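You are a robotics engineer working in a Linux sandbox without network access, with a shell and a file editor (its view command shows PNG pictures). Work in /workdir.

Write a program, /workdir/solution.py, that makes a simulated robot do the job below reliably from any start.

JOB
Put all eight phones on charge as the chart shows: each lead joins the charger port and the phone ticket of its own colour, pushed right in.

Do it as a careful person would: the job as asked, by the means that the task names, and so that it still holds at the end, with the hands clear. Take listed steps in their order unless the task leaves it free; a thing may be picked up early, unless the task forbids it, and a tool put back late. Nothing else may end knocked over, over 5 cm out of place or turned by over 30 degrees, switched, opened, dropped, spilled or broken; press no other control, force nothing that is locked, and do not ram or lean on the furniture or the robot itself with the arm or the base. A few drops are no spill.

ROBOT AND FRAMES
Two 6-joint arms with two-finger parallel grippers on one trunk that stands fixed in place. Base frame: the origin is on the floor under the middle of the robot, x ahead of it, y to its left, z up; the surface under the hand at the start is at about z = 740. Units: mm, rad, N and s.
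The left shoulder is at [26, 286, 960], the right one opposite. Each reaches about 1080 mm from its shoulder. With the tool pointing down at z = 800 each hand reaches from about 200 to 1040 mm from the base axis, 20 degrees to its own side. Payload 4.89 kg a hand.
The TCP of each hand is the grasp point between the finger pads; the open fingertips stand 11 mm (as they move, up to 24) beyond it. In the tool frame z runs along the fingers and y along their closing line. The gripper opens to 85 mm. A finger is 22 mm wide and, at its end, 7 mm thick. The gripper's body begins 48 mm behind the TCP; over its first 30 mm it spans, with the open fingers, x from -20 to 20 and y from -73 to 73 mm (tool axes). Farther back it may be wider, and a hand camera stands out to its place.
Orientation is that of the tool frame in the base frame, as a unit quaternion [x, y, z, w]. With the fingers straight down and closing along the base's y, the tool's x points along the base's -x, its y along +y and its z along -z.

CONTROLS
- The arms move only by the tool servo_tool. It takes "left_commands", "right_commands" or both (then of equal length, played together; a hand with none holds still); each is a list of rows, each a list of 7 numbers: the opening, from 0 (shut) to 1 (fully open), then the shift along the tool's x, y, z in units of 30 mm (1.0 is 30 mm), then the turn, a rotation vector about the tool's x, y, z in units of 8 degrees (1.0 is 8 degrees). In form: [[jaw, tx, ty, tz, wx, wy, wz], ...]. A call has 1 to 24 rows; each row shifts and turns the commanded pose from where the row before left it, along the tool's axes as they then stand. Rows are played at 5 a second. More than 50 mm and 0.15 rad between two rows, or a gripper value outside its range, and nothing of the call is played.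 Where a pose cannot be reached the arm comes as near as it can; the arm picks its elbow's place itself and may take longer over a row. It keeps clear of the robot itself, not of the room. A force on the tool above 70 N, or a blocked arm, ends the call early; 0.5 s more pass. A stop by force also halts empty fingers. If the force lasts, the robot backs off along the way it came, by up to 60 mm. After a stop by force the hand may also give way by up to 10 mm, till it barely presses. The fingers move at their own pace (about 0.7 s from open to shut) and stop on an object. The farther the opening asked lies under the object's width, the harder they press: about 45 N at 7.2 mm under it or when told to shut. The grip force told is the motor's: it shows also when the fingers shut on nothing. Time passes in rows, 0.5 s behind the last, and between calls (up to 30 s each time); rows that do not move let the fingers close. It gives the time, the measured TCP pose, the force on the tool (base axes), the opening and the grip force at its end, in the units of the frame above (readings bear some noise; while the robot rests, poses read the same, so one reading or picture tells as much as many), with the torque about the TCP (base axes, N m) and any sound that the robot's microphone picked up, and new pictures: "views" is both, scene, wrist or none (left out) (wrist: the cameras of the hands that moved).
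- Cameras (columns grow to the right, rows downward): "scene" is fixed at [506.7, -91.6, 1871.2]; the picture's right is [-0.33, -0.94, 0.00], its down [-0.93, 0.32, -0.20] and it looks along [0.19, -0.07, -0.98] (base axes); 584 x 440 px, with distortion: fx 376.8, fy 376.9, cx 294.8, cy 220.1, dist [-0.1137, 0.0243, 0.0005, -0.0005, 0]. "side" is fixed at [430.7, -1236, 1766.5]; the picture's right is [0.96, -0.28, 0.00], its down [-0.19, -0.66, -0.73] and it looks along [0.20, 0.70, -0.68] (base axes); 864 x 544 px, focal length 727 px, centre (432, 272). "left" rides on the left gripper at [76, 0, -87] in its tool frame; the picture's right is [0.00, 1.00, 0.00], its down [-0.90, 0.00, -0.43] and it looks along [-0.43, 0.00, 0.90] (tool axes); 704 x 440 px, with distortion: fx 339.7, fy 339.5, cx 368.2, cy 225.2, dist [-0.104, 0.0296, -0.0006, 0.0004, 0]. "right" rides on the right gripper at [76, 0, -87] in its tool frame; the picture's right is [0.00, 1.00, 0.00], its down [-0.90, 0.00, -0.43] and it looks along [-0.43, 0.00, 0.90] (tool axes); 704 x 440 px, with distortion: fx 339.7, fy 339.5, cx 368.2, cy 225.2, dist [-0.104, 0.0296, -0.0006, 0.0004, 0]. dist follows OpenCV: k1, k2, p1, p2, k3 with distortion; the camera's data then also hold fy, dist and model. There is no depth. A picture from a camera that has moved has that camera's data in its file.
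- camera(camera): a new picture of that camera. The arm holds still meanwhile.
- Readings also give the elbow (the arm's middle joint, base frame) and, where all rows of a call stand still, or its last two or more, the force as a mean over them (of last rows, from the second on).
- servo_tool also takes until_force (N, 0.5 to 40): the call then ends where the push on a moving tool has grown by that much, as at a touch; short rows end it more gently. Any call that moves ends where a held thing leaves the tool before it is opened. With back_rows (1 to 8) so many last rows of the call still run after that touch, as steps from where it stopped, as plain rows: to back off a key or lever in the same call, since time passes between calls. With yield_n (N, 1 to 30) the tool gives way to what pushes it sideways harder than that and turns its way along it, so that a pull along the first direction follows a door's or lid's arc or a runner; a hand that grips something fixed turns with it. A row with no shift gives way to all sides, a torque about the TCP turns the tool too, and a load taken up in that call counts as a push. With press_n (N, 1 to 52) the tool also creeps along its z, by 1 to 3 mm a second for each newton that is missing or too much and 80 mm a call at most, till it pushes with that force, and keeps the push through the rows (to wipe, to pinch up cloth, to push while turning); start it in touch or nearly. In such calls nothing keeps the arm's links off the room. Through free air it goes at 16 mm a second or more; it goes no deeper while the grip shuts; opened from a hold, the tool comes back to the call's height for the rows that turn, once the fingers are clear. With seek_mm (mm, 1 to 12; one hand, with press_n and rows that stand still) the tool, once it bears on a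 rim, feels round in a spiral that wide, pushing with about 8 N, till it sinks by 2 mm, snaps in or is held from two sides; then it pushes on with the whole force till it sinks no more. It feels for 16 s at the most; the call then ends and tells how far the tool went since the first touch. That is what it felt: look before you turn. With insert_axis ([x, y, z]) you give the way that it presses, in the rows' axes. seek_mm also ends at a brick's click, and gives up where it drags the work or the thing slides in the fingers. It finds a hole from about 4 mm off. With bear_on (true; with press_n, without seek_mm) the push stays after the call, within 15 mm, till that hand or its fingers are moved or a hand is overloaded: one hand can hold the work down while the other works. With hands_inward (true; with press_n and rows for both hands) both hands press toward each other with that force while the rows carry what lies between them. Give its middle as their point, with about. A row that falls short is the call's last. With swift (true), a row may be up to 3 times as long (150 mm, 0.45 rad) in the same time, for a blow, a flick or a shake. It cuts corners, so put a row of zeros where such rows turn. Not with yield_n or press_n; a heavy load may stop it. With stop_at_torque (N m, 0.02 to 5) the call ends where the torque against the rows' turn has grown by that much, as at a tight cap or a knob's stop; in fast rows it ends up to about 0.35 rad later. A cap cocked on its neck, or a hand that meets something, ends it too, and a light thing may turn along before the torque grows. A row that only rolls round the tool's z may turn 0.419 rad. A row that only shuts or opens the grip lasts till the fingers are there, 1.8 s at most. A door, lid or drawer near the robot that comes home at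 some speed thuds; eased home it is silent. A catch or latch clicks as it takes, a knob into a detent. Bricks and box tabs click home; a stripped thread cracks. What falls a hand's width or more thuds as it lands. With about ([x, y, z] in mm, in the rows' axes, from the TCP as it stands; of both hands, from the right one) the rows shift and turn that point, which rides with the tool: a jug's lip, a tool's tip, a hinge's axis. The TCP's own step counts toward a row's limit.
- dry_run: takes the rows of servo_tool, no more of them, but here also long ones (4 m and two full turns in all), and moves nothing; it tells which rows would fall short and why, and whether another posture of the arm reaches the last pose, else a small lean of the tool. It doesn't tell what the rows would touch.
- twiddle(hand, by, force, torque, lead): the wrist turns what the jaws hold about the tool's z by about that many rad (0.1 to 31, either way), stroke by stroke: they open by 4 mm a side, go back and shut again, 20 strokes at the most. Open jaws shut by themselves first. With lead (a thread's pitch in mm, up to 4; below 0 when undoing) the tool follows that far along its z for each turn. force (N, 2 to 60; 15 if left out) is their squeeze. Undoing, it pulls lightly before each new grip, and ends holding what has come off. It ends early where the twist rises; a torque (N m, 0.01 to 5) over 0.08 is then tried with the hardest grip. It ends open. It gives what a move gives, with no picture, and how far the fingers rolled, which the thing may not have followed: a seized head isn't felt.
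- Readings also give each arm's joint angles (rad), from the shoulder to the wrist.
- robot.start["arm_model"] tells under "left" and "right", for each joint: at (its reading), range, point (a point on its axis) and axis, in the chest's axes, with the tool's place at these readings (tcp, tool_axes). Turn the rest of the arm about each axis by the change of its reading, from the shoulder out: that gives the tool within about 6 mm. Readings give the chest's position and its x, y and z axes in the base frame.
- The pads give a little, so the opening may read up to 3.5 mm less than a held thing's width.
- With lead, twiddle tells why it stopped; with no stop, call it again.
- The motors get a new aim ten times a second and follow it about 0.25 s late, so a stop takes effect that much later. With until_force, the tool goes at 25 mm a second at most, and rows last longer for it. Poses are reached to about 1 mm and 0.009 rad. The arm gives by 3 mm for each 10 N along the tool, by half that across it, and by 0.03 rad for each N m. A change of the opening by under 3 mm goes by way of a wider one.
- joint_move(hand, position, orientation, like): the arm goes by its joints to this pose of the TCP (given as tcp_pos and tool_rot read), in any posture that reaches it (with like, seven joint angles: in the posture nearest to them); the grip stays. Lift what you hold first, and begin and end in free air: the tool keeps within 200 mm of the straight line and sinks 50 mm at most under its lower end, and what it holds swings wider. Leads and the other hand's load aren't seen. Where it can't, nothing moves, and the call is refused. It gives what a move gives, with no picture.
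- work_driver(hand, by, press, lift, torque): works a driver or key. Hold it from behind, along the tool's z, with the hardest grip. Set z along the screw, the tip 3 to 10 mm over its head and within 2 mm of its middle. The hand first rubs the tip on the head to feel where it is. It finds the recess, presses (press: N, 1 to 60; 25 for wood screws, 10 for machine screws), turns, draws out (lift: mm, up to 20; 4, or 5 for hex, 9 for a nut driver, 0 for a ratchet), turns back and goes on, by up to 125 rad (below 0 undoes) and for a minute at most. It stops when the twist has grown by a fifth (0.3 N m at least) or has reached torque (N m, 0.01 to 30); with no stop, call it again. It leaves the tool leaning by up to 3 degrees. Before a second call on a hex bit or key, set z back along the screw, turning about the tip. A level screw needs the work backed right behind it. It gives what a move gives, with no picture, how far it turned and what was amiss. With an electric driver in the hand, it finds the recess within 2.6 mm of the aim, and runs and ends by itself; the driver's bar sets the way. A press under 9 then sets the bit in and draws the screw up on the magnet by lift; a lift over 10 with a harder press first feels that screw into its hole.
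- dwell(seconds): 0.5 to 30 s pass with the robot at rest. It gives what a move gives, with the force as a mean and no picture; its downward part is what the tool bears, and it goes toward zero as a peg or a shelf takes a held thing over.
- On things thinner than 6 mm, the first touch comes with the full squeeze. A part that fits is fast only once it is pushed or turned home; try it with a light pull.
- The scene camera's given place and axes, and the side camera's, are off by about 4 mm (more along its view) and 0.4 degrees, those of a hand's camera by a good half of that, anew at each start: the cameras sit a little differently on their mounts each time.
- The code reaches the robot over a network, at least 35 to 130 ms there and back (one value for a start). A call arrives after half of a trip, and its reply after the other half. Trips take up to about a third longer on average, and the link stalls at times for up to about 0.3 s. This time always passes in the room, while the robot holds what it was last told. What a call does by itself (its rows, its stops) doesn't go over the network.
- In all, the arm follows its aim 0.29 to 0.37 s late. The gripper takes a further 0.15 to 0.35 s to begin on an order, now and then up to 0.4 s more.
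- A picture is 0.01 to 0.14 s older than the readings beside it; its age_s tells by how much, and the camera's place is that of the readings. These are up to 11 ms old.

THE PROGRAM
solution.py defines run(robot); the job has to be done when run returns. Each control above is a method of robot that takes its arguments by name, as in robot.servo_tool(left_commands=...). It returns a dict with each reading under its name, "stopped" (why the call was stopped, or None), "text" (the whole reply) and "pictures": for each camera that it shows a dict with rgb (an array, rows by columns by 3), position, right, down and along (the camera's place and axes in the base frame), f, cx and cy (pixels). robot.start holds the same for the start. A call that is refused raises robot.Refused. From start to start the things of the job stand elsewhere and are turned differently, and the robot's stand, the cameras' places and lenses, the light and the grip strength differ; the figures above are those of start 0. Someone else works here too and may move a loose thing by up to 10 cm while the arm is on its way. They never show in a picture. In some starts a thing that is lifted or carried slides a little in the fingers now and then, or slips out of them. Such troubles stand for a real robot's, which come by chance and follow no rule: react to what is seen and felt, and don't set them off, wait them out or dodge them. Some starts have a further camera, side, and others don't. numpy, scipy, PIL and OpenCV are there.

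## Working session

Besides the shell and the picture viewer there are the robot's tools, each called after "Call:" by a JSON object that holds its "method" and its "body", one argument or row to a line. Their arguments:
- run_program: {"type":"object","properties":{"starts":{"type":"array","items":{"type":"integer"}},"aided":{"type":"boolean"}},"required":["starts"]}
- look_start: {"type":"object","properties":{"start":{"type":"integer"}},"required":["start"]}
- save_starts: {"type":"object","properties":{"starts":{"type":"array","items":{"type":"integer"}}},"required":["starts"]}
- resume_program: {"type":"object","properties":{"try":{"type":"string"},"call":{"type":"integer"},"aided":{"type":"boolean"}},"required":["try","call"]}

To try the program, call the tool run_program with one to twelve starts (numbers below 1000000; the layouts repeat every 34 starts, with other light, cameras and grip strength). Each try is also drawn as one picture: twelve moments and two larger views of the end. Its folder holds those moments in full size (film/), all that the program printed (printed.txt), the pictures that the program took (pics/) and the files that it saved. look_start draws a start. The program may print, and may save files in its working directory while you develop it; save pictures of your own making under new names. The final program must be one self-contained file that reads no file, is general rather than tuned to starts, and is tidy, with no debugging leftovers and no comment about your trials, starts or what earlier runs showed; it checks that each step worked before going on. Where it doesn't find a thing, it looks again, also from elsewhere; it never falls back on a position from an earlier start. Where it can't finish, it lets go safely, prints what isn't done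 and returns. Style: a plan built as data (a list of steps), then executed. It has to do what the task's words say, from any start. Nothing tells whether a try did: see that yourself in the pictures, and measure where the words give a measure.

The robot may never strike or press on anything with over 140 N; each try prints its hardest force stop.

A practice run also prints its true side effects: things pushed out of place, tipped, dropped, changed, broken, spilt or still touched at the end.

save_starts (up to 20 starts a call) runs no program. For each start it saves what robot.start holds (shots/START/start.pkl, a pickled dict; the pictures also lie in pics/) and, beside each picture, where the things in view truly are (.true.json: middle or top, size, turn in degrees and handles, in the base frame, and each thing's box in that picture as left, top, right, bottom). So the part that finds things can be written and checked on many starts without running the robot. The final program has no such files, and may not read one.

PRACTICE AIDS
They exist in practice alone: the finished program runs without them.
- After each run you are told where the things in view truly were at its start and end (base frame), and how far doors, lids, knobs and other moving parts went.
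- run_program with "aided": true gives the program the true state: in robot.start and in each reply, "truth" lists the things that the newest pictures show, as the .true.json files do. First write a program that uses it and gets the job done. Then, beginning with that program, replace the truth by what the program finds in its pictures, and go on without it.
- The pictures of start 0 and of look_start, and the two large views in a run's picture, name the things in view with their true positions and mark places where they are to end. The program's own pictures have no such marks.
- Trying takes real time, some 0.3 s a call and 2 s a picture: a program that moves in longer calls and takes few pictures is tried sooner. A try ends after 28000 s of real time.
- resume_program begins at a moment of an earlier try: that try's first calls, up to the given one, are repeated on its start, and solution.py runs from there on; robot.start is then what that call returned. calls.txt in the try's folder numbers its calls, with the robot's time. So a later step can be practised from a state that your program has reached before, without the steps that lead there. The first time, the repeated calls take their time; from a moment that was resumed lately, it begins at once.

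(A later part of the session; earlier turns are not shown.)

```bash
cd /workdir; cat dev/p3_phone.py dev/p4_arm.py dev/x_debug.py dev/tools.py
```

```text
# ---------------------------------------------------------------- the phones

Socket = namedtuple("Socket", "place kind")     # place is the middle of its mouth, in the site's frame


def rim_contrast(views, site, kind, places):
    """How much a bright rim stands out round a dark hole at each of the places."""
    if kind == "round":
        turn = np.arange(12) * np.pi / 6
        edges = np.c_[np.cos(turn), np.sin(turn), np.cos(turn), np.sin(turn)] * [*np.divide(SOCKET_SIZE[kind], 2), 1, 1]
    else:
        edges = rectangle_edges(*SOCKET_SIZE[kind], 0.8, 1.0)
    rim, hole = (np.insert(edges[:, :2] + out * edges[:, 2:], 0, 0.0, 1) for out in (0.4, -0.6))
    total = 0
    for view in views:
        light = np.sqrt(view.rgb.mean(2))
        bright, dark = (sample(light, view.project(site.to_base(places[:, None] + part))) for part in (rim, hole))
        total = total + np.clip(bright - dark, -3, 3).mean(1)
    return total / len(views)


def fit_socket(views, site, socket, reach):
    """The socket as the pictures show it within reach of where it was thought to be, and how clearly."""
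    mouth = site.to_base(socket.place)
    views = [view for view in views if view.inside(view.project(mouth), 15)
             and np.linalg.norm(mouth - view.place) < 330 and (mouth - view.place) @ site.axes[:, 0] > 60]
    if not views:
        return socket, 0.0
    place = socket.place
    for span, step in ((np.array(reach, float), 0.5), (np.minimum(reach, 0.4), 0.2)):
        steps = [np.arange(-side, side + 0.01, step) for side in span]
        places = place + np.stack(np.meshgrid(*steps), -1).reshape(-1, 3)
        contrast = rim_contrast(views, site, socket.kind, places)
        place = places[contrast.argmax()]
    return Socket(place, socket.kind), contrast.max()


def find_phone(views, site, colour, others):
    """The socket of the phone with a ticket of that colour; others are the sockets of the phones already found."""
    y_range = (-420.0, 420.0)
    ys = np.arange(*y_range, 1.0)
    free = np.all([np.abs(ys - socket.place[1]) > 50 for socket in others], 0)
    ticket = np.r_[np.full(6, -0.5 / 12), np.full(TICKET_WIDTH, 1 / TICKET_WIDTH), np.full(6, -0.5 / 12)]
    options = []
    for kind, (x_range, z) in TICKETS.items():
        strip = site.to_base(level_grid(x_range, y_range, z, 1.0))
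        shown = np.max([np.convolve(sample(view.likeness(colour), view.project(strip)).mean(0), ticket, "same")
                        for view in views], 0) * free
        rough = Socket(np.array([PHONE_FACE, ys[shown.argmax()], SOCKET_HEIGHT[kind]]), kind)
        if shown.max() > 0.4:
            socket, contrast = fit_socket(views, site, rough, (3, 6, 0))
            options.append((shown.max() * contrast, socket))
    log('phone', colour, [(round(float(q), 2), s.kind, s.place.round(1).tolist()) for q, s in options])  #D
    quality, socket = max(options, key=lambda option: option[0], default=(0, None))
    if quality < 0.4:
        raise Trouble(f"the {colour} phone wasn't found")
    return socket


# ---------------------------------------------------------------- the arms

Hold = namedtuple("Hold", "offset lean")    # a plug's front face from the TCP, and the hand's lean against it


def hand_for(plug, hold):
    """The hand's pose that brings a held plug to that pose."""
    angles = np.array([plug[3], plug[4] + hold.lean, 0.0])
    return np.r_[plug[:3] - attitude(*angles) @ hold.offset, angles]


def plug_in_hand(hand, hold):
    return np.r_[placed(hand, hold.offset), hand[3], hand[4] - hold.lean, hand[5]]


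def hold_at(lean, depth=3.0, back=GRIP_BACK):
    """The hold with the fingertips that deep beyond the plug's axis."""
    return Hold(attitude(0, -lean) @ [back, 0, 0] - (FINGER_REACH - depth) * UP, lean)


def raised(pose, height):
    return np.asarray(pose, float) + np.r_[height * UP, 0, 0, 0]


def rolled(pose, plug, angle):
    """A pose, turned by that angle round a plug's axis."""
    turn = Rotation.from_rotvec(angle * attitude(*plug[3:5])[:, 0], degrees=True).as_matrix()
    heading, lean, roll = angles_of(turn @ attitude(*pose[3:]))
    return np.r_[plug[:3] + turn @ (pose[:3] - plug[:3]), pose[3] + wrap(heading - pose[3]), lean, roll]


def backed(pose, distance):
    """A hand's pose, drawn back along its fingers."""
    return np.r_[placed(pose, distance * UP), pose[3:]]


def gripper_hull(opening):
    """Points on the outside of the gripper and its camera, in the hand's axes."""
    gap = opening / 2
    heights, half_widths, half_lengths = zip((0, gap + 7, 11), (30, gap + 9, 11), (37, gap + 15, 13), (45, gap + 28, 19),
                                             (52, gap + 32, 20), (92, 66, 20), (110, 66, 38))
    points = [[x * np.interp(z, heights, half_lengths), y * np.interp(z, heights, half_widths), z - FINGER_REACH]
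              for z in range(0, 111, 5) for x in (-1, 0, 1) for y in (-1, -0.5, 0, 0.5, 1)]
    return np.array(points + [[x, y, 70.0] for x in (-95, -60) for y in (-25, 0, 25)])


class Arm:
    """One arm, moved through lists of poses."""

    def __init__(self, robot, hand, sounds):
        self.robot, self.hand, self.sounds = robot, hand, sounds
        self.reading = robot.start
        self.opening = FULL_OPENING
        self.mount = np.zeros(6)
        self.side = 1.0 if hand == "left" else -1.0
        model = robot.start["arm_model"][hand]
        joints = np.array(model["point"], float)
        self.shoulder = joints[0] + robot.start["chest position"]
        self.span = np.linalg.norm(joints[3] - joints[0]) + np.linalg.norm(joints[4] - joints[3])
        self.offset = np.linalg.norm(joints[5] - joints[4])
        along = np.array(model["tool_axes"][2], float)
        self.tool_length = (model["tcp"] - joints[5]) @ along
        self.wrist = np.linalg.norm(np.cross(joints[6] - joints[5], along))
        self.roll_limit = np.degrees(model["range"][6][1])
        self.rest = np.r_[self.shoulder + [400, self.side * 200, 70], 0, 0, 0]

    def read(self, name):
        return np.array(self.reading[f"{self.hand}_{name}"], float)

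    @property
    def pose(self):
        angles = angles_of(Rotation.from_quat(self.read("tool_rot")).as_matrix() * [-1.0, 1.0, -1.0])
        joints = self.read("joint angles")
        wound = self.side * np.degrees(joints[6] - joints[0])
        angles[0] = wound + wrap(angles[0] - wound)
        return np.r_[self.read("tcp_pos"), angles]

    def stretch(self, pose):
        """How many mm the arm has to spare at that pose, and the bearing of its plane."""
        along = tool_axes(pose)[:, 2]
        wrist = pose[:3] - self.tool_length * along - self.shoulder
        bearing = np.arctan2(wrist[1], wrist[0]) + self.side * np.arcsin(min(1, self.offset / np.hypot(*wrist[:2])))
        normal = np.array([-np.sin(bearing), np.cos(bearing), 0.0])
        link = wrist - self.wrist * unit(np.cross(along, normal))
        return self.span - np.linalg.norm(link - normal * (link @ normal)), np.degrees(bearing)

    def reaches(self, pose):
        return self.stretch(pose)[0] > 12

    def nearest(self, pose):
        """The pose, drawn toward the shoulder and turned as far as is needed to reach it."""
        pose = np.array(pose, float)
        while not self.reaches(pose):
            pose[:2] += 2 * unit(self.shoulder[:2] - pose[:2])
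        bearing = self.stretch(pose)[1]
        pose[3] = bearing + np.clip(pose[3] - bearing, 9 - self.roll_limit, self.roll_limit - 9)
        return pose

    def attains(self, pose):
        return np.allclose(self.nearest(pose), pose)

    def unwound(self, pose):
        """The same pose, with its heading counted the way that the wrist turns to it."""
        bearing = self.stretch(pose)[1]
        return np.r_[pose[:3], bearing + wrap(pose[3] - bearing), pose[4:]]

    def note(self, reply):
        if reply.get("heard"):
            self.sounds.append(str(reply["heard"]))
        return reply

    def play(self, rows, **options):
        """Plays rows of shifts and turns with the present opening; tells whether they ran to the end."""
        rows = [[float(self.opening / FULL_OPENING)] + [float(value) for value in row] for row in rows]
        for first in range(0, len(rows), 24):
            self.reading = self.note(self.robot.servo_tool(**{f"{self.hand}_commands": rows[first:first + 24]}, **options))
            if self.reading["stopped"]:
                return False
        return True

    def move(self, *poses, step=45.0, turn=8.2, rest=1, **options):
        """Goes through the poses in straight lines; tells whether nothing stopped it."""
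        rows, last = [], self.pose
        for pose in poses:
            way = self.nearest(pose) - last
            count = int(np.ceil(max(np.linalg.norm(way[:3]) / step, np.linalg.norm(way[3:]) / turn, 1e-6)))
            for _ in range(count):
                axes, last = tool_axes(last), last + way / count
                twist = Rotation.from_matrix(axes.T @ tool_axes(last)).as_rotvec(degrees=True)
                rows.append(np.r_[axes.T @ way[:3] / count / 30, twist / 8])
        return self.play(rows + [np.zeros(6)] * rest, **options)

    def go(self, *poses, **options):
        """Like move, but it has to arrive."""
        if not self.move(*poses, **options):
            raise Trouble(f"the {self.hand} hand was {self.reading['stopped'][:120]}")
        if np.linalg.norm(self.pose[:3] - self.nearest(poses[-1])[:3]) > 12:
            raise Trouble(f"the {self.hand} hand didn't arrive")

    def travel(self, pose, level):
        """Goes to a pose, keeping above that level on the way."""
        start = self.pose
        way = [raised(start, level - start[2])] if start[2] < level - 5 else []
        way += [raised(pose, level - pose[2])] if pose[2] < level - 5 else []
        self.go(*way, pose)

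    def grip(self, opening):
        """Opens or shuts the fingers; gives the opening that they reach."""
        self.opening = opening
        self.play([np.zeros(6)])
        return float(self.read("grip_width"))

    def look(self):
        """A picture, placed by the hand's own pose."""
        picture = self.note(self.robot.camera(camera=self.hand))["pictures"][self.hand]
        return View(dict(picture, position=placed(self.pose, CAMERA_AT)), self.mount)


import time, pickle, traceback
_spy = None
class Spy:
    def __init__(s, robot):
        global _spy
        _spy = s
        s._r = robot; s.start = robot.start; s.Refused = robot.Refused; s.log = []; s.n = 0; s.t0 = time.time(); s.t = 0; s.lines = []; s.pic = 0
    def __getattr__(s, name):
        def call(**k):
            r = getattr(s._r, name)(**k); s.n += 1
            e = {a: b for a, b in r.items() if a not in ('text', 'pictures')}
            e['call'] = name; e['real'] = time.time() - s.t0; e['args'] = k; e['n'] = s.n
            s.t = r.get('time', s.t)
            if name == 'camera': s.pic = s.n
            s.log.append(e)
            if r.get('heard') and r['heard'] != 'snap': log('HEARD', r['heard'])
            return r
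        return call
def _fmt(a):
    if isinstance(a, (float, np.floating)): return '%.2f' % a
    if isinstance(a, np.ndarray): return '[' + ' '.join('%.1f' % v for v in a.ravel()) + ']'
    if isinstance(a, dict): return ' '.join(k + ':' + ','.join('%.3f' % x for x in v) for k, v in a.items())
    return str(a)
def log(*a):
    s = _spy
    line = '%4d p%-4d %4.0fs %4.0fr ' % (s.n, s.pic, s.t, time.time() - s.t0) + ' '.join(map(_fmt, a))
    s.lines.append(line)
_run = run
def run(robot):
    try:
        _run(robot)
    except Exception:
        log(traceback.format_exc()); print(traceback.format_exc()[-600:])
    finally:
        open('log.txt', 'w').write('\n'.join(_spy.lines) + '\n')
        pickle.dump(_spy.log, open('log.pkl', 'wb'))
        print('troubles', sum('TROUBLE' in l for l in _spy.lines), 'real %.0f cpu %.0f' % (time.time() - _spy.t0, time.process_time()))
import json,glob,pickle,cv2,numpy as np
def pic(f):
    d=json.load(open(f[:-4]+'.json')); d['rgb']=cv2.imread(f)[...,::-1].copy(); return d
def pics(run,h): return [f for f in sorted(glob.glob(f'{run}/pics/*_{h}.png'),key=lambda f:int(f.split('/')[-1].split('_')[0])) if '/000_' not in f]
def lib(*parts):
    import types,sys
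    m=types.ModuleType('lib'); src=''.join(open(f).read() for f in sorted(glob.glob('/workdir/dev/p[0-9]_*.py')))
    open('/workdir/tmp/lib_all.py','w').write(src); sys.path.insert(0,'/workdir/tmp'); import lib_all; lib_all.log=lambda *a: print('   ',*a) if os.environ.get('V') else None; return lib_all
KIND=dict(red='round',orange='flat',yellow='flat',green='round',blue='flat',purple='round',pink='flat',white='flat')
def truth(s):
    T={}
    for f in glob.glob(f'/workdir/shots/{s}/pics/*.true.json'):
        for t in json.load(open(f))['things']: T[t['name']]=t
    return T
def draw(L,im,v,kind,pose,sc=1,col=(0,255,255),off=(0,0)):
    p,n=L.outline(v,kind,pose)
    for u in (v.project(L.placed(pose,p))-off+.5)*sc-.5: cv2.circle(im,tuple(np.round(u).astype(int)),0 if sc<3 else 1,col,-1)
import re,os
class Run:
    def __init__(s,d,L):
        s.d=d=d if '/' in d else '/workdir/runs/'+d; s.L=L; s.log=pickle.load(open(d+'/log.pkl','rb'))
        fs=[f for f in sorted(glob.glob(d+'/pics/*.png'),key=lambda f:int(f.split('/')[-1].split('_')[0])) if '/000_' not in f]
        s.files=dict(zip([e['n'] for e in s.log if e['call']=='camera'],fs)); s.lines=open(d+'/log.txt').read().split('\n')
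        l=[l for l in s.lines if ' site ' in l]
        if l:
            l=l[-1]; m=re.search(r'site \[(.*?)\] (\S+)',l); s.site=L.Site(*map(float,m[1].split()),float(m[2]))
            s.mounts={h:np.array(re.search(h+r':(\S+)',l)[1].split(','),float) for h in('left','right')}
    def hand(s,n): return s.files[n].split('_')[-1][:-4]
    def view(s,n): return s.L.View(dict(pic(s.files[n]),position=s.L.placed(s.tool(n),s.L.CAMERA_AT)),s.mounts.get(s.hand(n)))
    def before(s,n,k=1): return [m for m in s.files if m<n][-k]
    def tool(s,n):
        h=s.hand(n)
        from scipy.spatial.transform import Rotation
        e=[e for e in s.log[:n] if h+'_tcp_pos' in e][-1]
        return np.r_[e[h+'_tcp_pos'],s.L.angles_of(Rotation.from_quat(e[h+'_tool_rot']).as_matrix()*[-1,1,-1])]
def nums(t): return np.array(t.split(),float)
```

```bash
cd /workdir; sed -n 1,400p dev/p5_job.py
```

```text
# ---------------------------------------------------------------- the job

# Hand poses (x, y, height, heading, lean) for pictures, in the site's frame.
CHARGER_VIEWS = {"left": ((-70, 230, 150, -50, 10), (30, 230, 135, -10, 30), (-60, 130, 135, 20, 25)),
                 "right": ((-60, 60, 135, -40, 10), (30, 110, 135, 0, 30), (30, -30, 135, 0, 30),
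                           (30, -200, 135, 0, 30), (-60, -120, 135, 45, 10))}
TABLE_VIEWS = ((-40, -380, 280), (-170, -400, 310), (-170, -130, 310), (-170, 130, 310), (-170, 400, 310), (-40, 380, 280))
FAR_VIEWS = ((-190, 600, 280), (-190, -600, 280), (20, 120, 280), (20, -120, 280))
PLUG_VIEWS = tuple((45, y, 175) for y in (235, 140, 45, -50, -145, -240))
SEARCH = ((0, 0), (0, 0), (0, 1.7), (0, -1.7), (1.7, 0), (-1.7, 0), (0, 3.4), (0, -3.4))   # sideways and up, at a socket
FRONT_GRIP = -6.0       # the fingers' middle behind the front face of a plug that is to be handed over
ENDS = ("charger", "phone")
OTHER_END = dict(zip(ENDS, ENDS[::-1]))

Load = namedtuple("Load", "arm hold colour end lay")    # a lead in a hand; lay is the pose that the plug had


class Job:
    """What is known of the table, and the moves that work on it."""

    def __init__(self, robot):
        self.robot = robot
        self.sounds = []
        self.arms = [Arm(robot, hand, self.sounds) for hand in HANDS]   # the one at work comes first
        self.site = self.map = None
        self.sockets = {}       # this and the next eight go by plug, which is (colour, end)
        self.expected = {}      # where it was last seen or left
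        self.sighted = {}       # as the last survey showed it, and not yet looked for
        self.seated = set()
        self.silent = set()     # seated, but it didn't click
        self.doubtful = set()   # seated, but it doesn't look right in
        self.pressed = set()    # seated, and pushed once more
        self.stuck = set()      # can't be taken where it lies
        self.missed = set()     # didn't find its socket
        self.sides = {}         # this and the rest go by colour; the side that the lead bends to
        self.landings = {colour: [] for colour in COLOURS}
        self.moves = Counter()
        self.setbacks = Counter()

    def loc(self, pose):  #D
        return None if pose is None else np.r_[self.site.to_local(pose[:3]) + [0, 0, 30], pose[3:]]  #D

    def unfinished(self):
        return [colour for colour in COLOURS if any((colour, end) not in self.seated for end in ENDS)]

    def loose(self):
        return [colour for colour in COLOURS if all((colour, end) not in self.seated for end in ENDS)]

    def heard(self, word, since=0):
        return any(word in sound for sound in self.sounds[since:])

    def note_seated(self, colour, end):
        socket = self.sockets[colour, end]
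        shape = SHAPES[socket.kind]
        half = np.array([0, shape.width / 2, shape.thick / 2])
        self.site.boxes[colour, end] = socket.place + np.array([[-shape.length - SLEEVE[0], 0, 0] - half, half])
        self.expected[colour, end] = self.site.to_base(socket.place)
        self.seated.add((colour, end))

    def note_unseated(self, colour, end):
        del self.site.boxes[colour, end]
        for plugs in (self.seated, self.silent, self.doubtful, self.pressed):
            plugs.discard((colour, end))

    # ------------------------------------------------------------ getting about

    def partner(self, arm):
        return next(other for other in self.arms if other is not arm)

    def rest(self, arm):
        if np.linalg.norm(arm.pose[:3] - arm.rest[:3]) > 20:
            arm.travel(arm.rest, self.site.table + TRAVEL_HEIGHT)
        self.arms.sort(key=lambda each: each is arm)

    def travel(self, arm, pose):
        """Takes an empty hand to a pose, with the other one out of its way."""
        self.rest(self.partner(arm))
        arm.travel(pose, self.site.table + TRAVEL_HEIGHT)

    def look_from(self, *place):
        """A picture by the arm at work, or by the other if that gets much nearer to the place."""
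        pose = self.site.pose(*place)

        def shortfall(arm):
            return np.linalg.norm(arm.nearest(pose)[:2] - pose[:2]) + (0 if arm is self.arms[0] else 35)

        arm = min(self.arms, key=shortfall)
        self.travel(arm, pose)
        return arm.look()

    def home_of(self, socket):
        """The pose of a plug that is right in."""
        return np.r_[self.site.to_base(socket.place), self.site.heading, 0, 0]

    def held_at(self, hold, x, y, height, heading=0.0):
        """The hand's pose with the held plug at that place of the site."""
        return hand_for(self.site.pose(x, y, height, heading), hold)

    def where(self, load):
        """The held plug's x, y, height and heading in the site."""
        plug = plug_in_hand(load.arm.pose, load.hold)
        return np.r_[self.site.to_local(plug[:3]) + PORT_HEIGHT * UP, plug[3] - self.site.heading]

    def carry(self, load, *places, step=35.0, **options):
        load.arm.go(*[self.held_at(load.hold, *place) for place in places], step=step, **options)

    def lean_for(self, arm, socket):
        """The least lean with which the arm gets a plug into the socket, or None."""
        home = self.home_of(socket._replace(place=socket.place + [6, 0, 0]))
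        return next((lean for lean in (0, 6, 12, 18) if arm.reaches(raised(hand_for(home, hold_at(lean)), 15))), None)

    def awkwardness(self, arm, plug, socket):
        """How badly an arm is placed to get a plug to a socket; under 20 is no trouble."""
        lean = self.lean_for(self.partner(arm) if on_edge(plug) else arm, socket)
        hold = hold_at(0, back=FRONT_GRIP) if on_edge(plug) else hold_at(lean or 0)
        pose = raised(arm.unwound(hand_for(plug, hold)), 40)
        short = np.abs(arm.nearest(pose) - pose)
        return 100 * short[:2].sum() + 2 * short[3] + (60 if lean is None else lean)

    def arm_to_take(self, plug, socket):
        return min(self.arms, key=lambda arm: self.awkwardness(arm, plug, socket))

    # ------------------------------------------------------------ looking

    def locate_charger(self):
        """Finds the charger roughly, from the first pictures or else from new ones."""
        pictures = self.robot.start["pictures"]
        table = self.robot.start["chest position"][2] - 220
        site = spot_charger([View(pictures[name]) for name in ("left", "right", "scene")], table) if self.site is None else None
        self.site = Site(self.arms[0].shoulder[0] + 680, 0, table + PORT_HEIGHT, 0)
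        site = site or spot_charger([self.look_from(40, y, 330) for y in (300, 0, -300)], table)
        if site is None:
            raise Trouble("the charger wasn't found")
        self.site = site

    def measure_sockets(self):
        """Measures the charger, the hands' cameras and the phones from close by."""
        views = {}
        for arm in sorted(self.arms, key=lambda each: each.hand):
            views[arm.hand] = []
            for place in CHARGER_VIEWS[arm.hand]:
                self.travel(arm, self.site.pose(*place))
                views[arm.hand].append(arm.look())
        site, mounts, agree = fit_charger(views, self.site)
        log('site', site.origin, site.heading, agree, mounts)  #D
        if agree < 0.5:
            raise Trouble("the charger's labels weren't seen clearly")
        phones = {}
        for colour in COLOURS:
            phones[colour] = find_phone(views["left"] + views["right"], site, colour, phones.values())
        for arm in self.arms:
            arm.mount = mounts[arm.hand]
        for colour in COLOURS:
            self.sockets[colour, "charger"] = Socket(np.array([0.0, port_y(colour), 0.0]), "usb")
            self.sockets[colour, "phone"] = phones[colour]
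        self.site, self.map = site, TableMap(site)

    def measure_phone(self, colour):
        """Measures one phone's socket anew."""
        self.missed.discard((colour, "phone"))
        socket = self.sockets[colour, "phone"]
        views = [self.look_from(30, socket.place[1] + aside, 135, 0, 30) for aside in (45, -45)]
        socket, contrast = fit_socket(views, self.site, socket, (8, 8, 1))
        log('refit', self.sockets[colour, "phone"].place, socket.place, contrast)  #D
        if contrast > 0.8:
            self.sockets[colour, "phone"] = socket

    def survey_leads(self):
        """Maps the leads, and notes where the USB plugs of the loose ones seem to lie."""
        views = [self.look_from(*place) for place in TABLE_VIEWS[::1 if self.arms[0].hand == "right" else -1]]
        self.map.update(views)
        for colour in self.loose():
            course = self.map.course(colour)
            middle = self.site.to_base(course.mean(0) if len(course) else np.zeros(3))
            found = []
            for view in sorted(views, key=lambda view: np.linalg.norm(view.place - middle)):
                if all(sighting.score < 0.8 for sighting in found):
                    found += spot_plugs(view, self.site, colour, "usb")
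            if found:
                sighting = self.sighted[colour, "charger"] = max(found, key=lambda each: each.score)
                self.sides.setdefault(colour, self.map.bend_side(colour, self.site.local_pose(sighting.pose)))
        log('survey', {c: np.r_[self.loc(s.pose)[[0, 1, 3]], s.score, self.sides[c]] for (c, _), s in self.sighted.items()})  #D

    def inspect_plugs(self):
        """Looks whether the seated plugs are all there and right in."""
        if self.heard("pop"):
            self.pressed.clear()
        self.sounds.clear()
        views = [self.look_from(*place) for place in PLUG_VIEWS]
        for colour, end in self.seated - self.pressed:
            socket = self.sockets[colour, end]
            if not looks_seated(views, colour, socket.kind, self.home_of(socket)):
                self.doubtful.add((colour, end))

    def sightings(self, colour, end):
        """Where the plug may be: where it was seen or left, then wherever new pictures show it."""
        kind = self.sockets[colour, end].kind
        if (colour, end) in self.sighted:
            sighting = self.sighted.pop((colour, end))
            self.expected[colour, end] = sighting.pose[:3]
            yield sighting
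        x, y, _ = self.site.to_local(self.expected.get((colour, end), self.site.to_base([-165, port_y(colour), 0])))
        places = sorted(TABLE_VIEWS + FAR_VIEWS, key=lambda place: np.hypot(place[0] - x, place[1] - y))
        places = places if colour in self.loose() else [(-40, y, 260)] + places[:2]
        for index, place in enumerate([(min(x, 0) + 15, y, 230)] + places):
            found = spot_plugs(self.look_from(*place), self.site, colour, kind)
            yield from [sighting for sighting in found[:2] if sighting.score > (0.45 if index < 2 else 0.55)]

    def find(self, colour, end):
        """Brings a hand over the plug; gives the plug's pose and the close pictures of it."""
        socket = self.sockets[colour, end]
        tried = []
        for rough in self.sightings(colour, end):
            near = middle_of(rough.pose, socket.kind)
            if sum(np.linalg.norm(near - other) < 12 for other in tried) > (rough.score > 0.7):
                continue
            tried.append(near)
            arm = self.arm_to_take(rough.pose, socket)
            arm.opening = SHAPES[socket.kind].width + 10
            above = arm.unwound(np.r_[near[:2], self.site.table + TRAVEL_HEIGHT, rough.pose[3], 0, 0])
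            views = []
            for ahead, aside in ((0, 40), (12, -30)):
                self.travel(arm, np.r_[placed(above, [ahead, aside, 0]), above[3:]])
                views.append(arm.look())
            plug, agree = measure_plug(views, self.site, colour, socket.kind, near)
            log('sight', arm.hand, self.loc(rough.pose), rough.score, '->', self.loc(plug), agree)  #D
            if agree > 0.3:
                self.expected[colour, end] = plug[:3]
            if agree > 0.5:
                return plug, views
        raise Stuck("the plug wasn't found")

    # ------------------------------------------------------------ choosing
    # A lead that is lifted from under a finished one tears that out. So no lead is plugged in while
    # another lies where its loop will be; if there is no other way, one of them is set aside first.

    def in_loop(self, colour, places):
        """Which of the places lie where that lead's loop will be."""
        low, high = sorted(self.sockets[colour, end].place[1] for end in ENDS)
        return (places[..., 0] > -LOOP_ROOM[0]) & (np.abs(places[..., 1] - (low + high) / 2) < (high - low) / 2 + LOOP_ROOM[1])

    def blockers(self, colour):
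        """The loose leads that lie where that lead's loop will be."""
        return {other for other in self.loose() if other != colour and self.moves[other] < 3
                and self.in_loop(colour, self.map.course(other)).sum() > 8}

    def landing_spots(self, colour):
        """Places (x, y) for the phone plug to land while the USB plug goes to its port.

        With them come their own costs, and what each other lead adds to these.
        """
        side, socket = self.sides.get(colour, 1.0), self.sockets[colour, "phone"]
        spots, costs = [], []
        for angle, reach in product(range(-50, 51, 5), STRETCH + np.array([-15, 0, 15])):
            way = attitude(180 - angle)[:2, 0]
            spot = [0, port_y(colour)] + reach * way
            if spot[0] > TABLE_FRONT + 38:
                plug = self.site.pose(*spot, 4, 180 - angle - (CURL - 15) * side)
                cost = self.awkwardness(self.arm_to_take(plug, socket), plug, socket)
                cost += sum(80 * np.exp(-np.sum((spot - earlier) ** 2) / 50 ** 2) for earlier in self.landings[colour])
                costs.append(cost + 0.4 * abs(angle - 25 * side) + 0.3 * abs(reach - STRETCH))
                spots.append([spot, spot - 45 * way])
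        spots = np.array(spots)
        added = {other: self.map.at(self.map.clutter([other]), spots) @ [150, 50] for other in self.loose() if other != colour}
        return spots[:, 0], np.array(costs), added

    def lifting_cost(self, colour, other):
        """How much speaks against lifting a lead while another still lies there."""
        cost = 130 * self.map.lies_over(other, colour) + 15 * self.setbacks[colour]
        if (colour, "charger") in self.sighted:
            plug = self.site.local_pose(self.sighted[colour, "charger"].pose)
            cost += min(150, self.map.area(other, plug, (-32, -4), (-22, 22)))
        return cost

    def plugging_cost(self, colour, other):
        """How much a lead's loop will be in the way at another's port."""
        port, phone = port_y(colour), self.sockets[colour, "phone"].place[1]
        low, high = sorted((port, phone))
        return 20 * (low - 15 < port_y(other) < high + 15) + 15 * (abs(port_y(other) - phone) < 15)

    def order(self, colours):
        """The loose leads in the order in which they get least in each other's way, each with whether it is set aside."""
        pairs = [(colour, other) for colour in colours for other in colours if other != colour]
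        lifting = {pair: self.lifting_cost(*pair) for pair in pairs}
        blockers = {colour: self.blockers(colour) for colour in colours}
        landing = {colour: self.landing_spots(colour)[1:] for colour in colours}

        @cache
        def best(left):
            options = []
            for colour in sorted(left):
                others, (costs, added) = left - {colour}, landing[colour]
                aside = bool(blockers[colour] & others)
                cost, order = best(others)
                cost += sum(lifting[colour, other] for other in others)
                if aside:
                    cost += 110 + 200 * self.moves[colour]
                else:
                    cost += sum(self.plugging_cost(colour, other) for other in others)
                    cost += 0.6 * (sum((added[other] for other in others), costs).min() - costs.min())
                options.append((cost, ((colour, aside),) + order))
            return min(options, default=(0, ()))

        log('order', best(frozenset(colours)), {c[:3]: [] for c in ()}, {c + '<' + ','.join(sorted(o[:3] for o in b)) for c, b in blockers.items() if b}, [(a[:3], b[:3], int(v)) for (a, b), v in lifting.items() if v > 60])  #D
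        return best(frozenset(colours))[1]

    def first_usable(self, load, options):
        """The first of the options (cost, x, y, heading) where the held plug can be laid and then taken to its socket."""
        socket, best = self.sockets[load.colour, load.end], (np.inf, None)
        for cost, *place in sorted(options):
            plug = self.site.pose(*place[:2], 4, place[2]) + [0, 0, 0, 0, 0, load.lay[5]]
            if cost < best[0] and load.arm.attains(self.held_at(load.hold, *place[:2], 40, place[2])):
                awkward = self.awkwardness(self.arm_to_take(plug, socket), plug, socket)
                best = min(best, (cost + (awkward if awkward < 20 else 1000 + awkward), place), key=lambda option: option[0])
        if best[1] is None:
            raise Trouble("there is no place to lay the lead")
        log('place', np.array(best[1]), float(best[0]))  #D
        return best[1]

    def clear_strip(self, load):
        """The place (x, y, heading) for the held end of a loose lead that is to lie in the open."""
        clutter = self.map.clutter([other for other in COLOURS if other != load.colour])
        side, options = self.sides.get(load.colour, 1.0), []
        for heading in range(-165, 166, 15):
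            axes = attitude(heading)[:2, :2]
            nears = level_grid((-235, 60), (-590, 591), 0.0, 20.0)[..., :2].reshape(-1, 2)
            courses = nears[:, None] + LAID * [1, side] @ axes.T
            x, y = courses[..., 0], np.abs(courses[..., 1])
            room = np.minimum(x - TABLE_FRONT, TABLE_SIDE - y) - [10, 35, 30, 15, 5, 15, 45, 60]
            loops = np.any([self.in_loop(colour, courses + [12, 0]) for colour in COLOURS], 0)
            costs = self.map.at(clutter, courses) @ [40, 150, 100, 50, 50, 50, 60, 100] + 8 * (y < 330).sum(1)
            costs += 0.05 * abs(heading - self.where(load)[3]) + 0.02 * y[:, 1]
            for index in np.flatnonzero((room > 0).all(1) & (x < 80).all(1) & ~loops.any(1)):
                over = courses[index, -1] - axes @ np.multiply(HANG, [1, side])
                if load.arm.reaches(self.held_at(load.hold, *over, TOUCH_HEIGHT + 50, heading)):
                    options.append((costs[index], *nears[index], heading))
        return self.first_usable(load, options)

    def clear_spot(self, load):
        """The place (x, y, heading) for the held end of a lead that is fast at its other end."""
        clutter = self.map.clutter([other for other in COLOURS if other != load.colour])
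        anchor = self.sockets[load.colour, OTHER_END[load.end]].place[:2] - [57, 0]
        *lay, _, heading, _, _ = self.site.local_pose(load.lay)
        options = []
        for x, y, turn in product(np.arange(TABLE_FRONT + 43, -120, 20), anchor[1] + np.arange(-260, 261, 20), (0, 30, -30, 60, -60)):
            course = [x, y] - np.outer([0, 25, 57], attitude(heading + turn)[:2, 0])
            if 110 < np.linalg.norm(course[2] - anchor) < 230:
                cost = self.map.at(clutter, course) @ [100, 100, 30] + 0.2 * np.linalg.norm(course[0] - lay) + 0.3 * abs(turn)
                options.append((cost, x, y, heading + turn))
        return self.first_usable(load, options)

    def way_down(self, view, colour):
        """How far beside a port the fingers best come down, to miss the cables that run over it."""
        grid = level_grid((-42, -4), (-28, 28.5), 20.0, 1.0)
        cables = leads_through([view], self.site.to_base(grid + [0, port_y(colour), 0]),
                               [other for other in COLOURS if other != colour])
        return min((0, 9, -9, 17, -17), key=lambda aside: cables[np.abs(grid[..., 1] - aside) < 17].sum() + abs(aside))

    # ------------------------------------------------------------ taking and leaving

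    def plan_grip(self, arm, plug, kind, views, least_lean, backs):
        """The hand's pose and opening that best keep the fingers clear of other leads, and how much is in their way."""
        half = upright_sides(kind, plug) / 2
        if not -35 < plug[4] < 25 or abs(wrap(4 * plug[5])) > 150:
            raise Stuck("the plug stands askew")
        over_table = placed(plug, [-max(backs[0], 3), 0, 0])[2] - self.site.table
        grid = level_grid((-34, 20), (-26, 26.5), over_table - 2, 1.0)
        x, y = grid[..., 0], grid[..., 1]
        things = crowding(views, placed(np.r_[plug[:2], self.site.table, plug[3], 0, 0], grid), (kind, plug))
        lean = float(np.clip(-plug[4], least_lean, 18))
        options = []
        for back, left, right, roll in product(backs, (5.0, 3.5, 2.5), (5.0, 3.5, 2.5), (0, 6, -6, 10, -10)):
            tilts = np.abs(np.sin(np.radians([plug[4] + lean, roll])))
            depth = min(6.0, over_table - 0.8 - tilts @ [FINGER_WIDTH / 2, half + max(left, right) + FINGER_THICK])
            wished = rolled(hand_for(plug, hold_at(lean, depth, back)), plug, roll)
            pose = np.r_[placed(wished, [0, (left - right) / 2, 0]), arm.nearest(wished)[3:]]
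            skew = FINGER_WIDTH / 2 * abs(np.sin(np.radians(pose[3] - wished[3])))
            opening = 2 * (half + skew) + left + right
            if arm.reaches(pose) and self.site.room_round(placed(pose, gripper_hull(opening))) > 2:
                outer = half + skew + FINGER_THICK + 1
                swept = (np.abs(x + back) <= FINGER_WIDTH / 2 + 1) & (np.abs(y) > half)
                crowd = things[swept & (y <= outer + left) & (y >= -outer - right)].sum()
                options.append((crowd + back - 2 * (left + right) + 5 * abs(roll), pose, opening, crowd))
        if not options:
            raise Stuck("there is no room to grip the plug")
        return min(options, key=lambda option: option[0])[1:]

    def plan_pinch(self, views, colour, near):
        """The arm, pose and opening for pinching a lead's cable in a clear place not far from a spot."""
        centre = np.r_[near[:2], self.site.table + 2, 0, 0, 0]
        things = crowding(views, placed(centre, level_grid((-200, 200), (-200, 200), 0.0, 1.5)))
        options = []
        for stretch, skew in product(cable_stretches(views, self.site, colour, near), (0, 20, -20, 40, -40)):
            distance = np.linalg.norm(stretch[:2] - near[:2])
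            opening = 14 + FINGER_WIDTH * np.tan(np.radians(abs(skew)))
            pose = stretch + [0, 0, 0, skew, 0, 0]
            pose[2] = max(stretch[2] - 6, self.site.table + 0.6) + FINGER_REACH
            swept = level_grid((-12, 12.1), (-opening / 2 - 8, opening / 2 + 8.1), 0.0, 1.5)
```

```bash
cd /workdir; sed -n 400,800p dev/p5_job.py
```

```text
            swept = level_grid((-12, 12.1), (-opening / 2 - 8, opening / 2 + 8.1), 0.0, 1.5)
            beside = np.abs(swept @ attitude(-skew)[:, 1]) > 4.5
            crowd = 2.25 * sample(things, (placed(pose, swept) - centre[:3] + 200)[..., 1::-1] / 1.5)[beside].sum()
            cost = 2 * crowd + abs(distance - 50) + abs(skew) + 2 * (stretch[2] - self.site.table)
            options.append((cost, pose, opening, crowd))
        for cost, pose, opening, crowd in sorted(options, key=lambda option: option[0]):
            if self.site.room_round(placed(pose, gripper_hull(opening))) > 3:
                for arm in self.arms:
                    pose = arm.unwound(pose)
                    if arm.attains(raised(pose, 30)):
                        log('pinch', arm.hand, self.loc(pose), opening, 'cost', cost, crowd, len(options))  #D
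                        return arm, pose, opening
        raise Trouble("the cable can't be pinched")

    def reach_down(self, arm, pose, opening, slack=3.2):
        """Lowers the open fingers to a pose and shuts them; gives the width of what they hold."""
        arm.opening = opening
        self.travel(arm, raised(pose, 14))
        arm.move(pose, step=3, until_force=5)
        log('down', arm.pose - pose, arm.read('contact_force'), bool(arm.reading['stopped']))  #D
        if arm.pose[2] - pose[2] > slack:
            raise Stuck("something is in the fingers' way")
        width = arm.grip(0)
        log('width', width, arm.read('contact_force'))  #D
        return width

    def take(self, arm, colour, end, plug, views, least_lean=0, backs=(GRIP_BACK, GRIP_BACK + 2)):
        """Grips a plug where it lies."""
        kind, bold, plug = self.sockets[colour, end].kind, self.setbacks[colour] >= 3, arm.unwound(plug)
        pose, opening, crowd = self.plan_grip(arm, plug, kind, views, least_lean, backs)
        log('grip', arm.hand, self.loc(pose), opening, crowd)  #D
        if crowd > 120 and not bold:
            raise Stuck("other leads crowd the plug")
        width = self.reach_down(arm, pose, opening)
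        if width < 2:
            raise Trouble("the fingers shut on nothing")
        if not -1.5 < width - upright_sides(kind, plug) < (3.9 if bold and kind == "round" else 1.1):
            raise Stuck(f"the fingers shut to {width:.1f} mm")
        hand = arm.pose
        hold = Hold((plug[:3] - hand[:3]) @ attitude(*hand[3:]) * [1, 0, 1], hand[4] - plug[4])
        return Load(arm, hold, colour, end, np.r_[plug[:5], 90 * on_edge(plug)])

    def take_seated(self, colour, end):
        """Grips a plug in its socket."""
        socket = self.sockets[colour, end]
        home = self.home_of(socket)
        arm = self.arm_to_take(home, socket)
        hold = hold_at(self.lean_for(arm, socket), back=GRIP_BACK + 2)
        if self.reach_down(arm, hand_for(home, hold), SHAPES[socket.kind].width + 8) < 6:
            self.note_unseated(colour, end)
            raise Trouble("the plug has left its socket")
        return Load(arm, hold, colour, end, home)

    def meeting_poses(self, load, hold):
        """Poses for the giving and the taking hand, square to each other round the plug's axis."""
        giver, taker = load.arm, self.partner(load.arm)
        if load.colour in self.loose():
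            places = [(-150, y, FLIGHT_HEIGHT) for y in sorted(range(-300, 301, 50), key=abs)]
        else:
            anchor = self.sockets[load.colour, OTHER_END[load.end]].place[1]
            places = [(-110, anchor + giver.side * aside, 170) for aside in (40, 80, 120, 160, 0, -40, -80)]
        for place in places:
            plug = self.site.pose(*place)
            giving = rolled(hand_for(plug, load.hold), plug, -45 * giver.side)
            taking = rolled(hand_for(plug, hold), plug, 45 * giver.side)
            if giver.stretch(giving)[0] > 25 and taker.stretch(taking)[0] > 25:
                return giving, taking
        raise Trouble("the hands can't meet")

    def hand_over(self, load):
        """Passes a plug that stood on its edge to the other hand, which takes it by its narrow sides."""
        giver, taker, socket = load.arm, self.partner(load.arm), self.sockets[load.colour, load.end]
        width, hold = SHAPES[socket.kind].width, hold_at(self.lean_for(taker, socket), 4.0, GRIP_BACK + 2.5)
        giving, taking = self.meeting_poses(load, hold)
        giver.go(giving, step=35)
        giver.go(giving, rest=2)
        giver.look()  #D
        if giver.read("grip_width") < SHAPES[socket.kind].thick - 2:
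            raise Trouble("the plug slipped from the fingers")
        taker.opening = width + 14
        taker.go(backed(taking, 110), backed(taking, 22))
        taker.look()  #D
        arrived = taker.move(taking, step=4, until_force=6)
        log('meet', taker.pose - taking, arrived)  #D
        if not (arrived and abs(taker.grip(0) - width) < 1.5):
            log('width', taker.read('grip_width'))  #D
            self.withdraw(taker)
            raise Trouble("the other hand missed the plug")
        log('width', taker.read('grip_width'), taker.read('contact_force'))  #D
        self.withdraw(giver)
        return load._replace(arm=taker, hold=hold, lay=taker.unwound(load.lay))

    def withdraw(self, arm):
        """Takes a hand off the plug that the other one holds."""
        arm.grip(float(arm.read("grip_width")) + 10)
        arm.go(backed(arm.pose, 30), backed(arm.pose, 110), step=25)
        self.rest(arm)

    def check_hold(self, load):
        """Makes sure by feel and by sight that the plug sits in the fingers as it did."""
        arm, kind = load.arm, self.sockets[load.colour, load.end].kind
        if arm.read("grip_width") < SHAPES[kind].width - 2:
            raise Trouble("the plug slipped in the fingers")
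        thought = plug_in_hand(arm.pose, load.hold)
        seen, agree = fit_plug([arm.look()], load.colour, kind, thought, (3, 1, 2, 1, 6, 1), (6.0, 4.0, 2.5, 1.5))
        log('hold', load.hold.offset, load.hold.lean, 'seen', (seen[:3] - thought[:3]) @ attitude(*thought[3:]), seen[3:] - thought[3:], agree)  #D
        if agree > 0.6 and (np.linalg.norm(seen[:3] - thought[:3]) > 6 or abs(seen[4] - thought[4]) > 9):
            raise Trouble("the plug slid in the fingers")

    def set_down(self, load, x, y, heading):
        """Lowers the held end till it rests, and lets it go."""
        height = 4 + 3 * on_edge(load.lay)
        self.carry(load, (x, y, height + 30, heading), (x, y, height + 12, heading))
        load.arm.move(self.held_at(load.hold, x, y, height + 0.5, heading), step=4, until_force=5)
        self.expected[load.colour, load.end] = plug_in_hand(load.arm.pose, load.hold)[:3]
        self.let_go()

    def let_go(self):
        """Opens the fingers a little and lifts them clear."""
        for arm in self.arms:
            if arm.opening == 0:
                arm.grip(float(arm.read("grip_width")) + 8)
            if self.site and arm.pose[2] < self.site.table + TRAVEL_HEIGHT - 20:
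                arm.move(raised(arm.pose, self.site.table + TRAVEL_HEIGHT - arm.pose[2]), step=30)

    # ------------------------------------------------------------ carrying
    # A loose lead is lifted till it hangs free and is laid down stretched, so it neither twists nor sweeps others along.

    def lift(self, load):
        x, y, height, heading = self.where(load)
        loose = load.colour in self.loose()
        if height < (FLIGHT_HEIGHT if loose else 110) - 20:
            self.carry(load, (x, y, FLIGHT_HEIGHT if loose else 110, heading), step=45 if loose else 35, rest=0)
        if loose:
            self.map.leads[load.colour][:] = 0
            self.stuck -= set(product(self.loose(), ENDS))

    def land(self, load, spot, goal, heading=0.0):
        """Sets the hanging plug down at a spot, and brings the held one part of the way to a goal."""
        over = spot - attitude(heading)[:2, :2] @ np.multiply(HANG, [1, self.sides.get(load.colour, 1.0)])
        self.carry(load, (*over, FLIGHT_HEIGHT, heading), step=45, rest=5)
        self.carry(load, (*over, TOUCH_HEIGHT, heading), (*(0.3 * over + 0.7 * goal), 205, heading))
        self.expected[load.colour, OTHER_END[load.end]] = self.site.to_base([*spot, 4 - PORT_HEIGHT])

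    def crest(self, load, heading):
        """The top of the way between a socket and the table, for a plug that lies with that heading and is fast at its other end."""
        return -110, self.sockets[load.colour, OTHER_END[load.end]].place[1] + np.clip(heading, -70, 70), 180, 0.3 * heading

    def lay_down(self, load):
        """Lays the held lead in a clear place."""
        self.lift(load)
        if load.colour in self.loose():
            x, y, heading = self.clear_strip(load)
            self.land(load, [x, y] - STRETCH * attitude(heading)[:2, 0], np.array([x, y]), heading)
        else:
            x, y, heading = self.clear_spot(load)
            way = [self.crest(load, heading)] if self.where(load)[0] > -60 else []
            self.carry(load, *way, (x, y, 110, heading), rest=0)
        self.set_down(load, x, y, heading)

    def fly_to_port(self, load):
        """Brings a loose lead's USB plug before its port, leaving the other plug lying in the open behind it."""
        port = port_y(load.colour)
        self.carry(load, (-125, port, FLIGHT_HEIGHT), step=45)
        view = load.arm.look()
        self.map.update([view])
        if self.blockers(load.colour) and self.setbacks[load.colour] < 2:
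            raise Trouble(f"the {min(self.blockers(load.colour))} lead lies where its loop will be")
        spots, costs, added = self.landing_spots(load.colour)
        spot = spots[sum(added.values(), costs).argmin()]
        self.landings[load.colour].append(spot)
        beside = port + self.way_down(view, load.colour)
        log('landing', spot, sum(added.values(), costs).min(), 'side', self.sides.get(load.colour), 'aside', beside - port)  #D
        self.land(load, spot, np.array([-26, port]))
        self.check_hold(load)
        self.carry(load, (-26, beside, 75), (-21, beside, PORT_HEIGHT), rest=0)

    def swing_to_socket(self, load):
        """Brings the free end of a lead before its socket in a high arch."""
        socket = self.sockets[load.colour, load.end]
        x, y, z = socket.place + [-SHAPES[socket.kind].tip, 0, PORT_HEIGHT]
        self.carry(load, self.crest(load, self.where(load)[3]), (x - 30, y, 130))
        self.check_hold(load)
        self.carry(load, (x - 12, y, z + 12), rest=0)

    # ------------------------------------------------------------ pushing

    def gap(self, load):
        """How far the held plug still has to go."""
        return self.sockets[load.colour, load.end].place[0] - self.where(load)[0]

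    def slide(self, load, distance, **options):
        """Moves the held plug along the way in."""
        return load.arm.move(load.arm.pose + distance * np.r_[self.site.axes[:, 0], 0, 0, 0], **options)

    def push(self, load, force, beyond):
        """Pushes with up to that force; tells whether the plug snapped home."""
        since = len(self.sounds)
        self.slide(load, self.gap(load) + beyond, step=1.5, until_force=force)
        log('push', self.gap(load), load.arm.read('contact_force'), self.sounds[since:], bool(load.arm.reading['stopped']))  #D
        return self.heard("snap", since)

    def enter(self, load, aside, up):
        """Lines the tip up in short steps and moves it gently into the socket; tells whether it went in."""
        socket = self.sockets[load.colour, load.end]
        x, y, z = socket.place + [-SHAPES[socket.kind].tip, aside, PORT_HEIGHT + up]
        for before in (7.0, 4.0, 3.0, 2.5):
            self.carry(load, (x - before, y, z), step=12)
            log('ready', (aside, up), self.where(load) - (x - before, y, z, 0))  #D
            if before < 7 and np.abs(self.where(load)[1:3] - [y, z]).max() < 0.5:
                break
        if (aside, up) == (0, 0): load.arm.look()  #D
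        load.arm.move(self.held_at(load.hold, x + 5.5, y, z), step=1.3, until_force=10)
        log('enter', self.where(load) - (x, y, z, 0), load.arm.read('contact_force'), bool(load.arm.reading['stopped']))  #D
        return self.where(load)[0] > x + 2.7

    def push_in(self, load):
        """Feels for the hole and pushes the plug till it snaps home.

        A plug that is part of the way into a phone is left there: drawing it back would draw the phone along.
        """
        plug, since = (load.colour, load.end), len(self.sounds)
        if any(self.enter(load, *offset) for offset in SEARCH):
            if self.heard("snap", since) or self.push(load, 18, 5.5) or self.push(load, 28, 8.0):
                return self.note_seated(*plug)
            if load.end == "phone":
                self.note_seated(*plug)
                self.silent.add(plug)
                raise Trouble("the plug didn't click")
        self.slide(load, self.gap(load) - SHAPES[self.sockets[plug].kind].tip - 8, step=4)
        self.missed.add(plug)
        raise Trouble("the plug didn't go in")

    def deliver(self, load):
        """Takes the held plug into its socket, or else lays it down again."""
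        try:
            self.lift(load)
            if on_edge(load.lay):
                load = self.hand_over(load)
            if load.colour in self.loose():
                self.fly_to_port(load)
            else:
                self.swing_to_socket(load)
            self.push_in(load)
        except Trouble as trouble:
            log('FAILED', trouble)  #D
            if load.arm.read("grip_width") > 1 and (load.colour, load.end) not in self.seated:
                self.lay_down(load)
            raise trouble

    # ------------------------------------------------------------ the steps that move a lead

    def move_plug(self, colour, end, plug, views):
        """Takes a plug with whichever arm gets at it best, and lays it in a clear place."""
        arm = self.arm_to_take(plug * [1, 1, 1, 1, 1, 0], self.sockets[colour, end])
        self.lay_down(self.take(arm, colour, end, plug, views))

    def plug_in(self, colour, end):
        """Finds a plug and takes it into its socket. If no arm can do that from where it lies, it is laid elsewhere first."""
        socket = self.sockets[colour, end]
        for _ in range(3):
            plug, views = self.find(colour, end)
            arm = self.arm_to_take(plug, socket)
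            if self.awkwardness(arm, plug, socket) >= 60:
                self.move_plug(colour, end, plug, views)
            elif on_edge(plug):
                return self.deliver(self.take(arm, colour, end, plug, views, backs=[FRONT_GRIP]))
            else:
                return self.deliver(self.take(arm, colour, end, plug, views, self.lean_for(arm, socket)))
        raise Stuck("no arm gets the plug to its socket")

    def set_aside(self, colour, end):
        self.move_plug(colour, end, *self.find(colour, end))
        self.moves[colour] += 1

    def press_home(self, colour, end):
        """Takes a new grip on a plug that may not be right in, and pushes."""
        self.doubtful.discard((colour, end))
        self.pressed.add((colour, end))
        if self.push(self.take_seated(colour, end), 28, 11.0):
            self.silent.discard((colour, end))
        if (colour, end) in self.silent:
            raise Trouble("the plug didn't click")

    def land_again(self, colour):
        """Draws the USB plug out and brings it in anew, so that the phone plug comes to lie elsewhere."""
        self.stuck.discard((colour, "phone"))
        load = self.take_seated(colour, "charger")
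        if load.arm.read("grip_width") > SHAPES["usb"].width + 1:
            raise Trouble("a cable is caught between the fingers")
        if not self.slide(load, -SHAPES["usb"].tip - 8, step=3, until_force=35):
            raise Trouble("the plug didn't come out")
        self.note_unseated(colour, "charger")
        x, y, _ = self.site.to_local(self.expected[colour, "phone"])
        self.carry(load, (-30, port_y(colour), 110), (min(x - HANG[0], -60), y, 250), rest=0)
        self.deliver(load)

    def free_lead(self, colour):
        """Takes a loose lead by its cable and lays it in the open."""
        self.stuck.discard((colour, "charger"))
        self.sighted.pop((colour, "charger"), None)
        near = self.expected.get((colour, "charger"), self.site.to_base([-165, port_y(colour), 0]))
        x, y, _ = self.site.to_local(near)
        views = [self.look_from(min(x - 50, -90) + ahead, y + aside, 250) for ahead, aside in ((-50, 0), (30, 65), (30, -65))]
        arm, pose, opening = self.plan_pinch(views, colour, near)
        if not 0.8 < self.reach_down(arm, pose, opening, 4.0) < 14:
            raise Trouble("the fingers missed the cable")
        self.lay_down(Load(arm, hold_at(0, depth=2, back=40), colour, "charger", pose))

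    def park(self):
        for arm in list(self.arms):
            self.rest(arm)


# ---------------------------------------------------------------- the plan

Step = namedtuple("Step", "action arguments", defaults=[()])
MOST_ROUNDS = 40
MOST_SETBACKS = 8


def plan_looking(job):
    """The steps that bring the knowledge of the table up to date."""
    if not job.sockets:
        return [Step(Job.locate_charger), Step(Job.measure_sockets), Step(Job.survey_leads)]
    plan = [Step(Job.measure_phone, (colour,)) for colour, end in sorted(job.missed) if end == "phone"]
    if job.heard("pop") or not job.unfinished():
        plan.append(Step(Job.inspect_plugs))
    return plan + [Step(Job.survey_leads)] * bool(job.loose())


def plan_work(job):
    """The steps that remain, up to the first that lays a loose lead elsewhere. Begun leads come first."""
    hopeful = [colour for colour in COLOURS if job.setbacks[colour] < MOST_SETBACKS]
    plan = [Step(Job.press_home, plug) for plug in sorted(job.doubtful | job.silent) if plug[0] in hopeful]
    begun = tuple((colour, False) for colour in job.unfinished() if colour in hopeful and colour not in job.loose())
    for index, (colour, aside) in enumerate(begun + job.order([colour for colour in job.loose() if colour in hopeful])):
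        if index == 0 and colour in job.loose() and (colour, "charger") in job.stuck:
            return plan + [Step(Job.free_lead, (colour,))]
        if aside:
            return plan + [Step(Job.set_aside, (colour, "charger"))]
        if (colour, "charger") in job.seated and (colour, "phone") in job.stuck:
            plan.append(Step(Job.land_again, (colour,)))
        plan += [Step(Job.plug_in, (colour, end)) for end in ENDS if (colour, end) not in job.seated]
    return plan


def execute(job, plan):
    """Runs the steps up to the first that fails, freeing the hands after each; tells whether all worked."""
    for action, arguments in plan:
        log('==', action.__name__, *arguments)  #D
        try:
            try:
                action(job, *arguments)
            finally:
                job.let_go()
        except (Trouble, job.robot.Refused) as trouble:
            log('TROUBLE', trouble)  #D
            print(f"{' '.join((action.__name__, *arguments))}: {trouble}")
            job.setbacks.update(arguments[:1])
            if isinstance(trouble, Stuck) and arguments not in job.seated:
                job.stuck.add(arguments)
            return False
    return True


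def run(robot):
    robot = Spy(robot)  #D
    job = Job(robot)
    for _ in range(MOST_ROUNDS):
        if execute(job, plan_looking(job)):
            plan = plan_work(job)
            if not plan:
                break
            execute(job, plan)
    if job.seated: job.look_from(-60, 0, 330)  #D
    execute(job, [Step(Job.park)])
    done = job.seated - job.doubtful - job.silent
    undone = [f"{colour} at the {end}" for colour, end in product(COLOURS, ENDS) if (colour, end) not in done]
    print("Not plugged in: " + ", ".join(undone) if undone else "All eight phones are on charge.")
```

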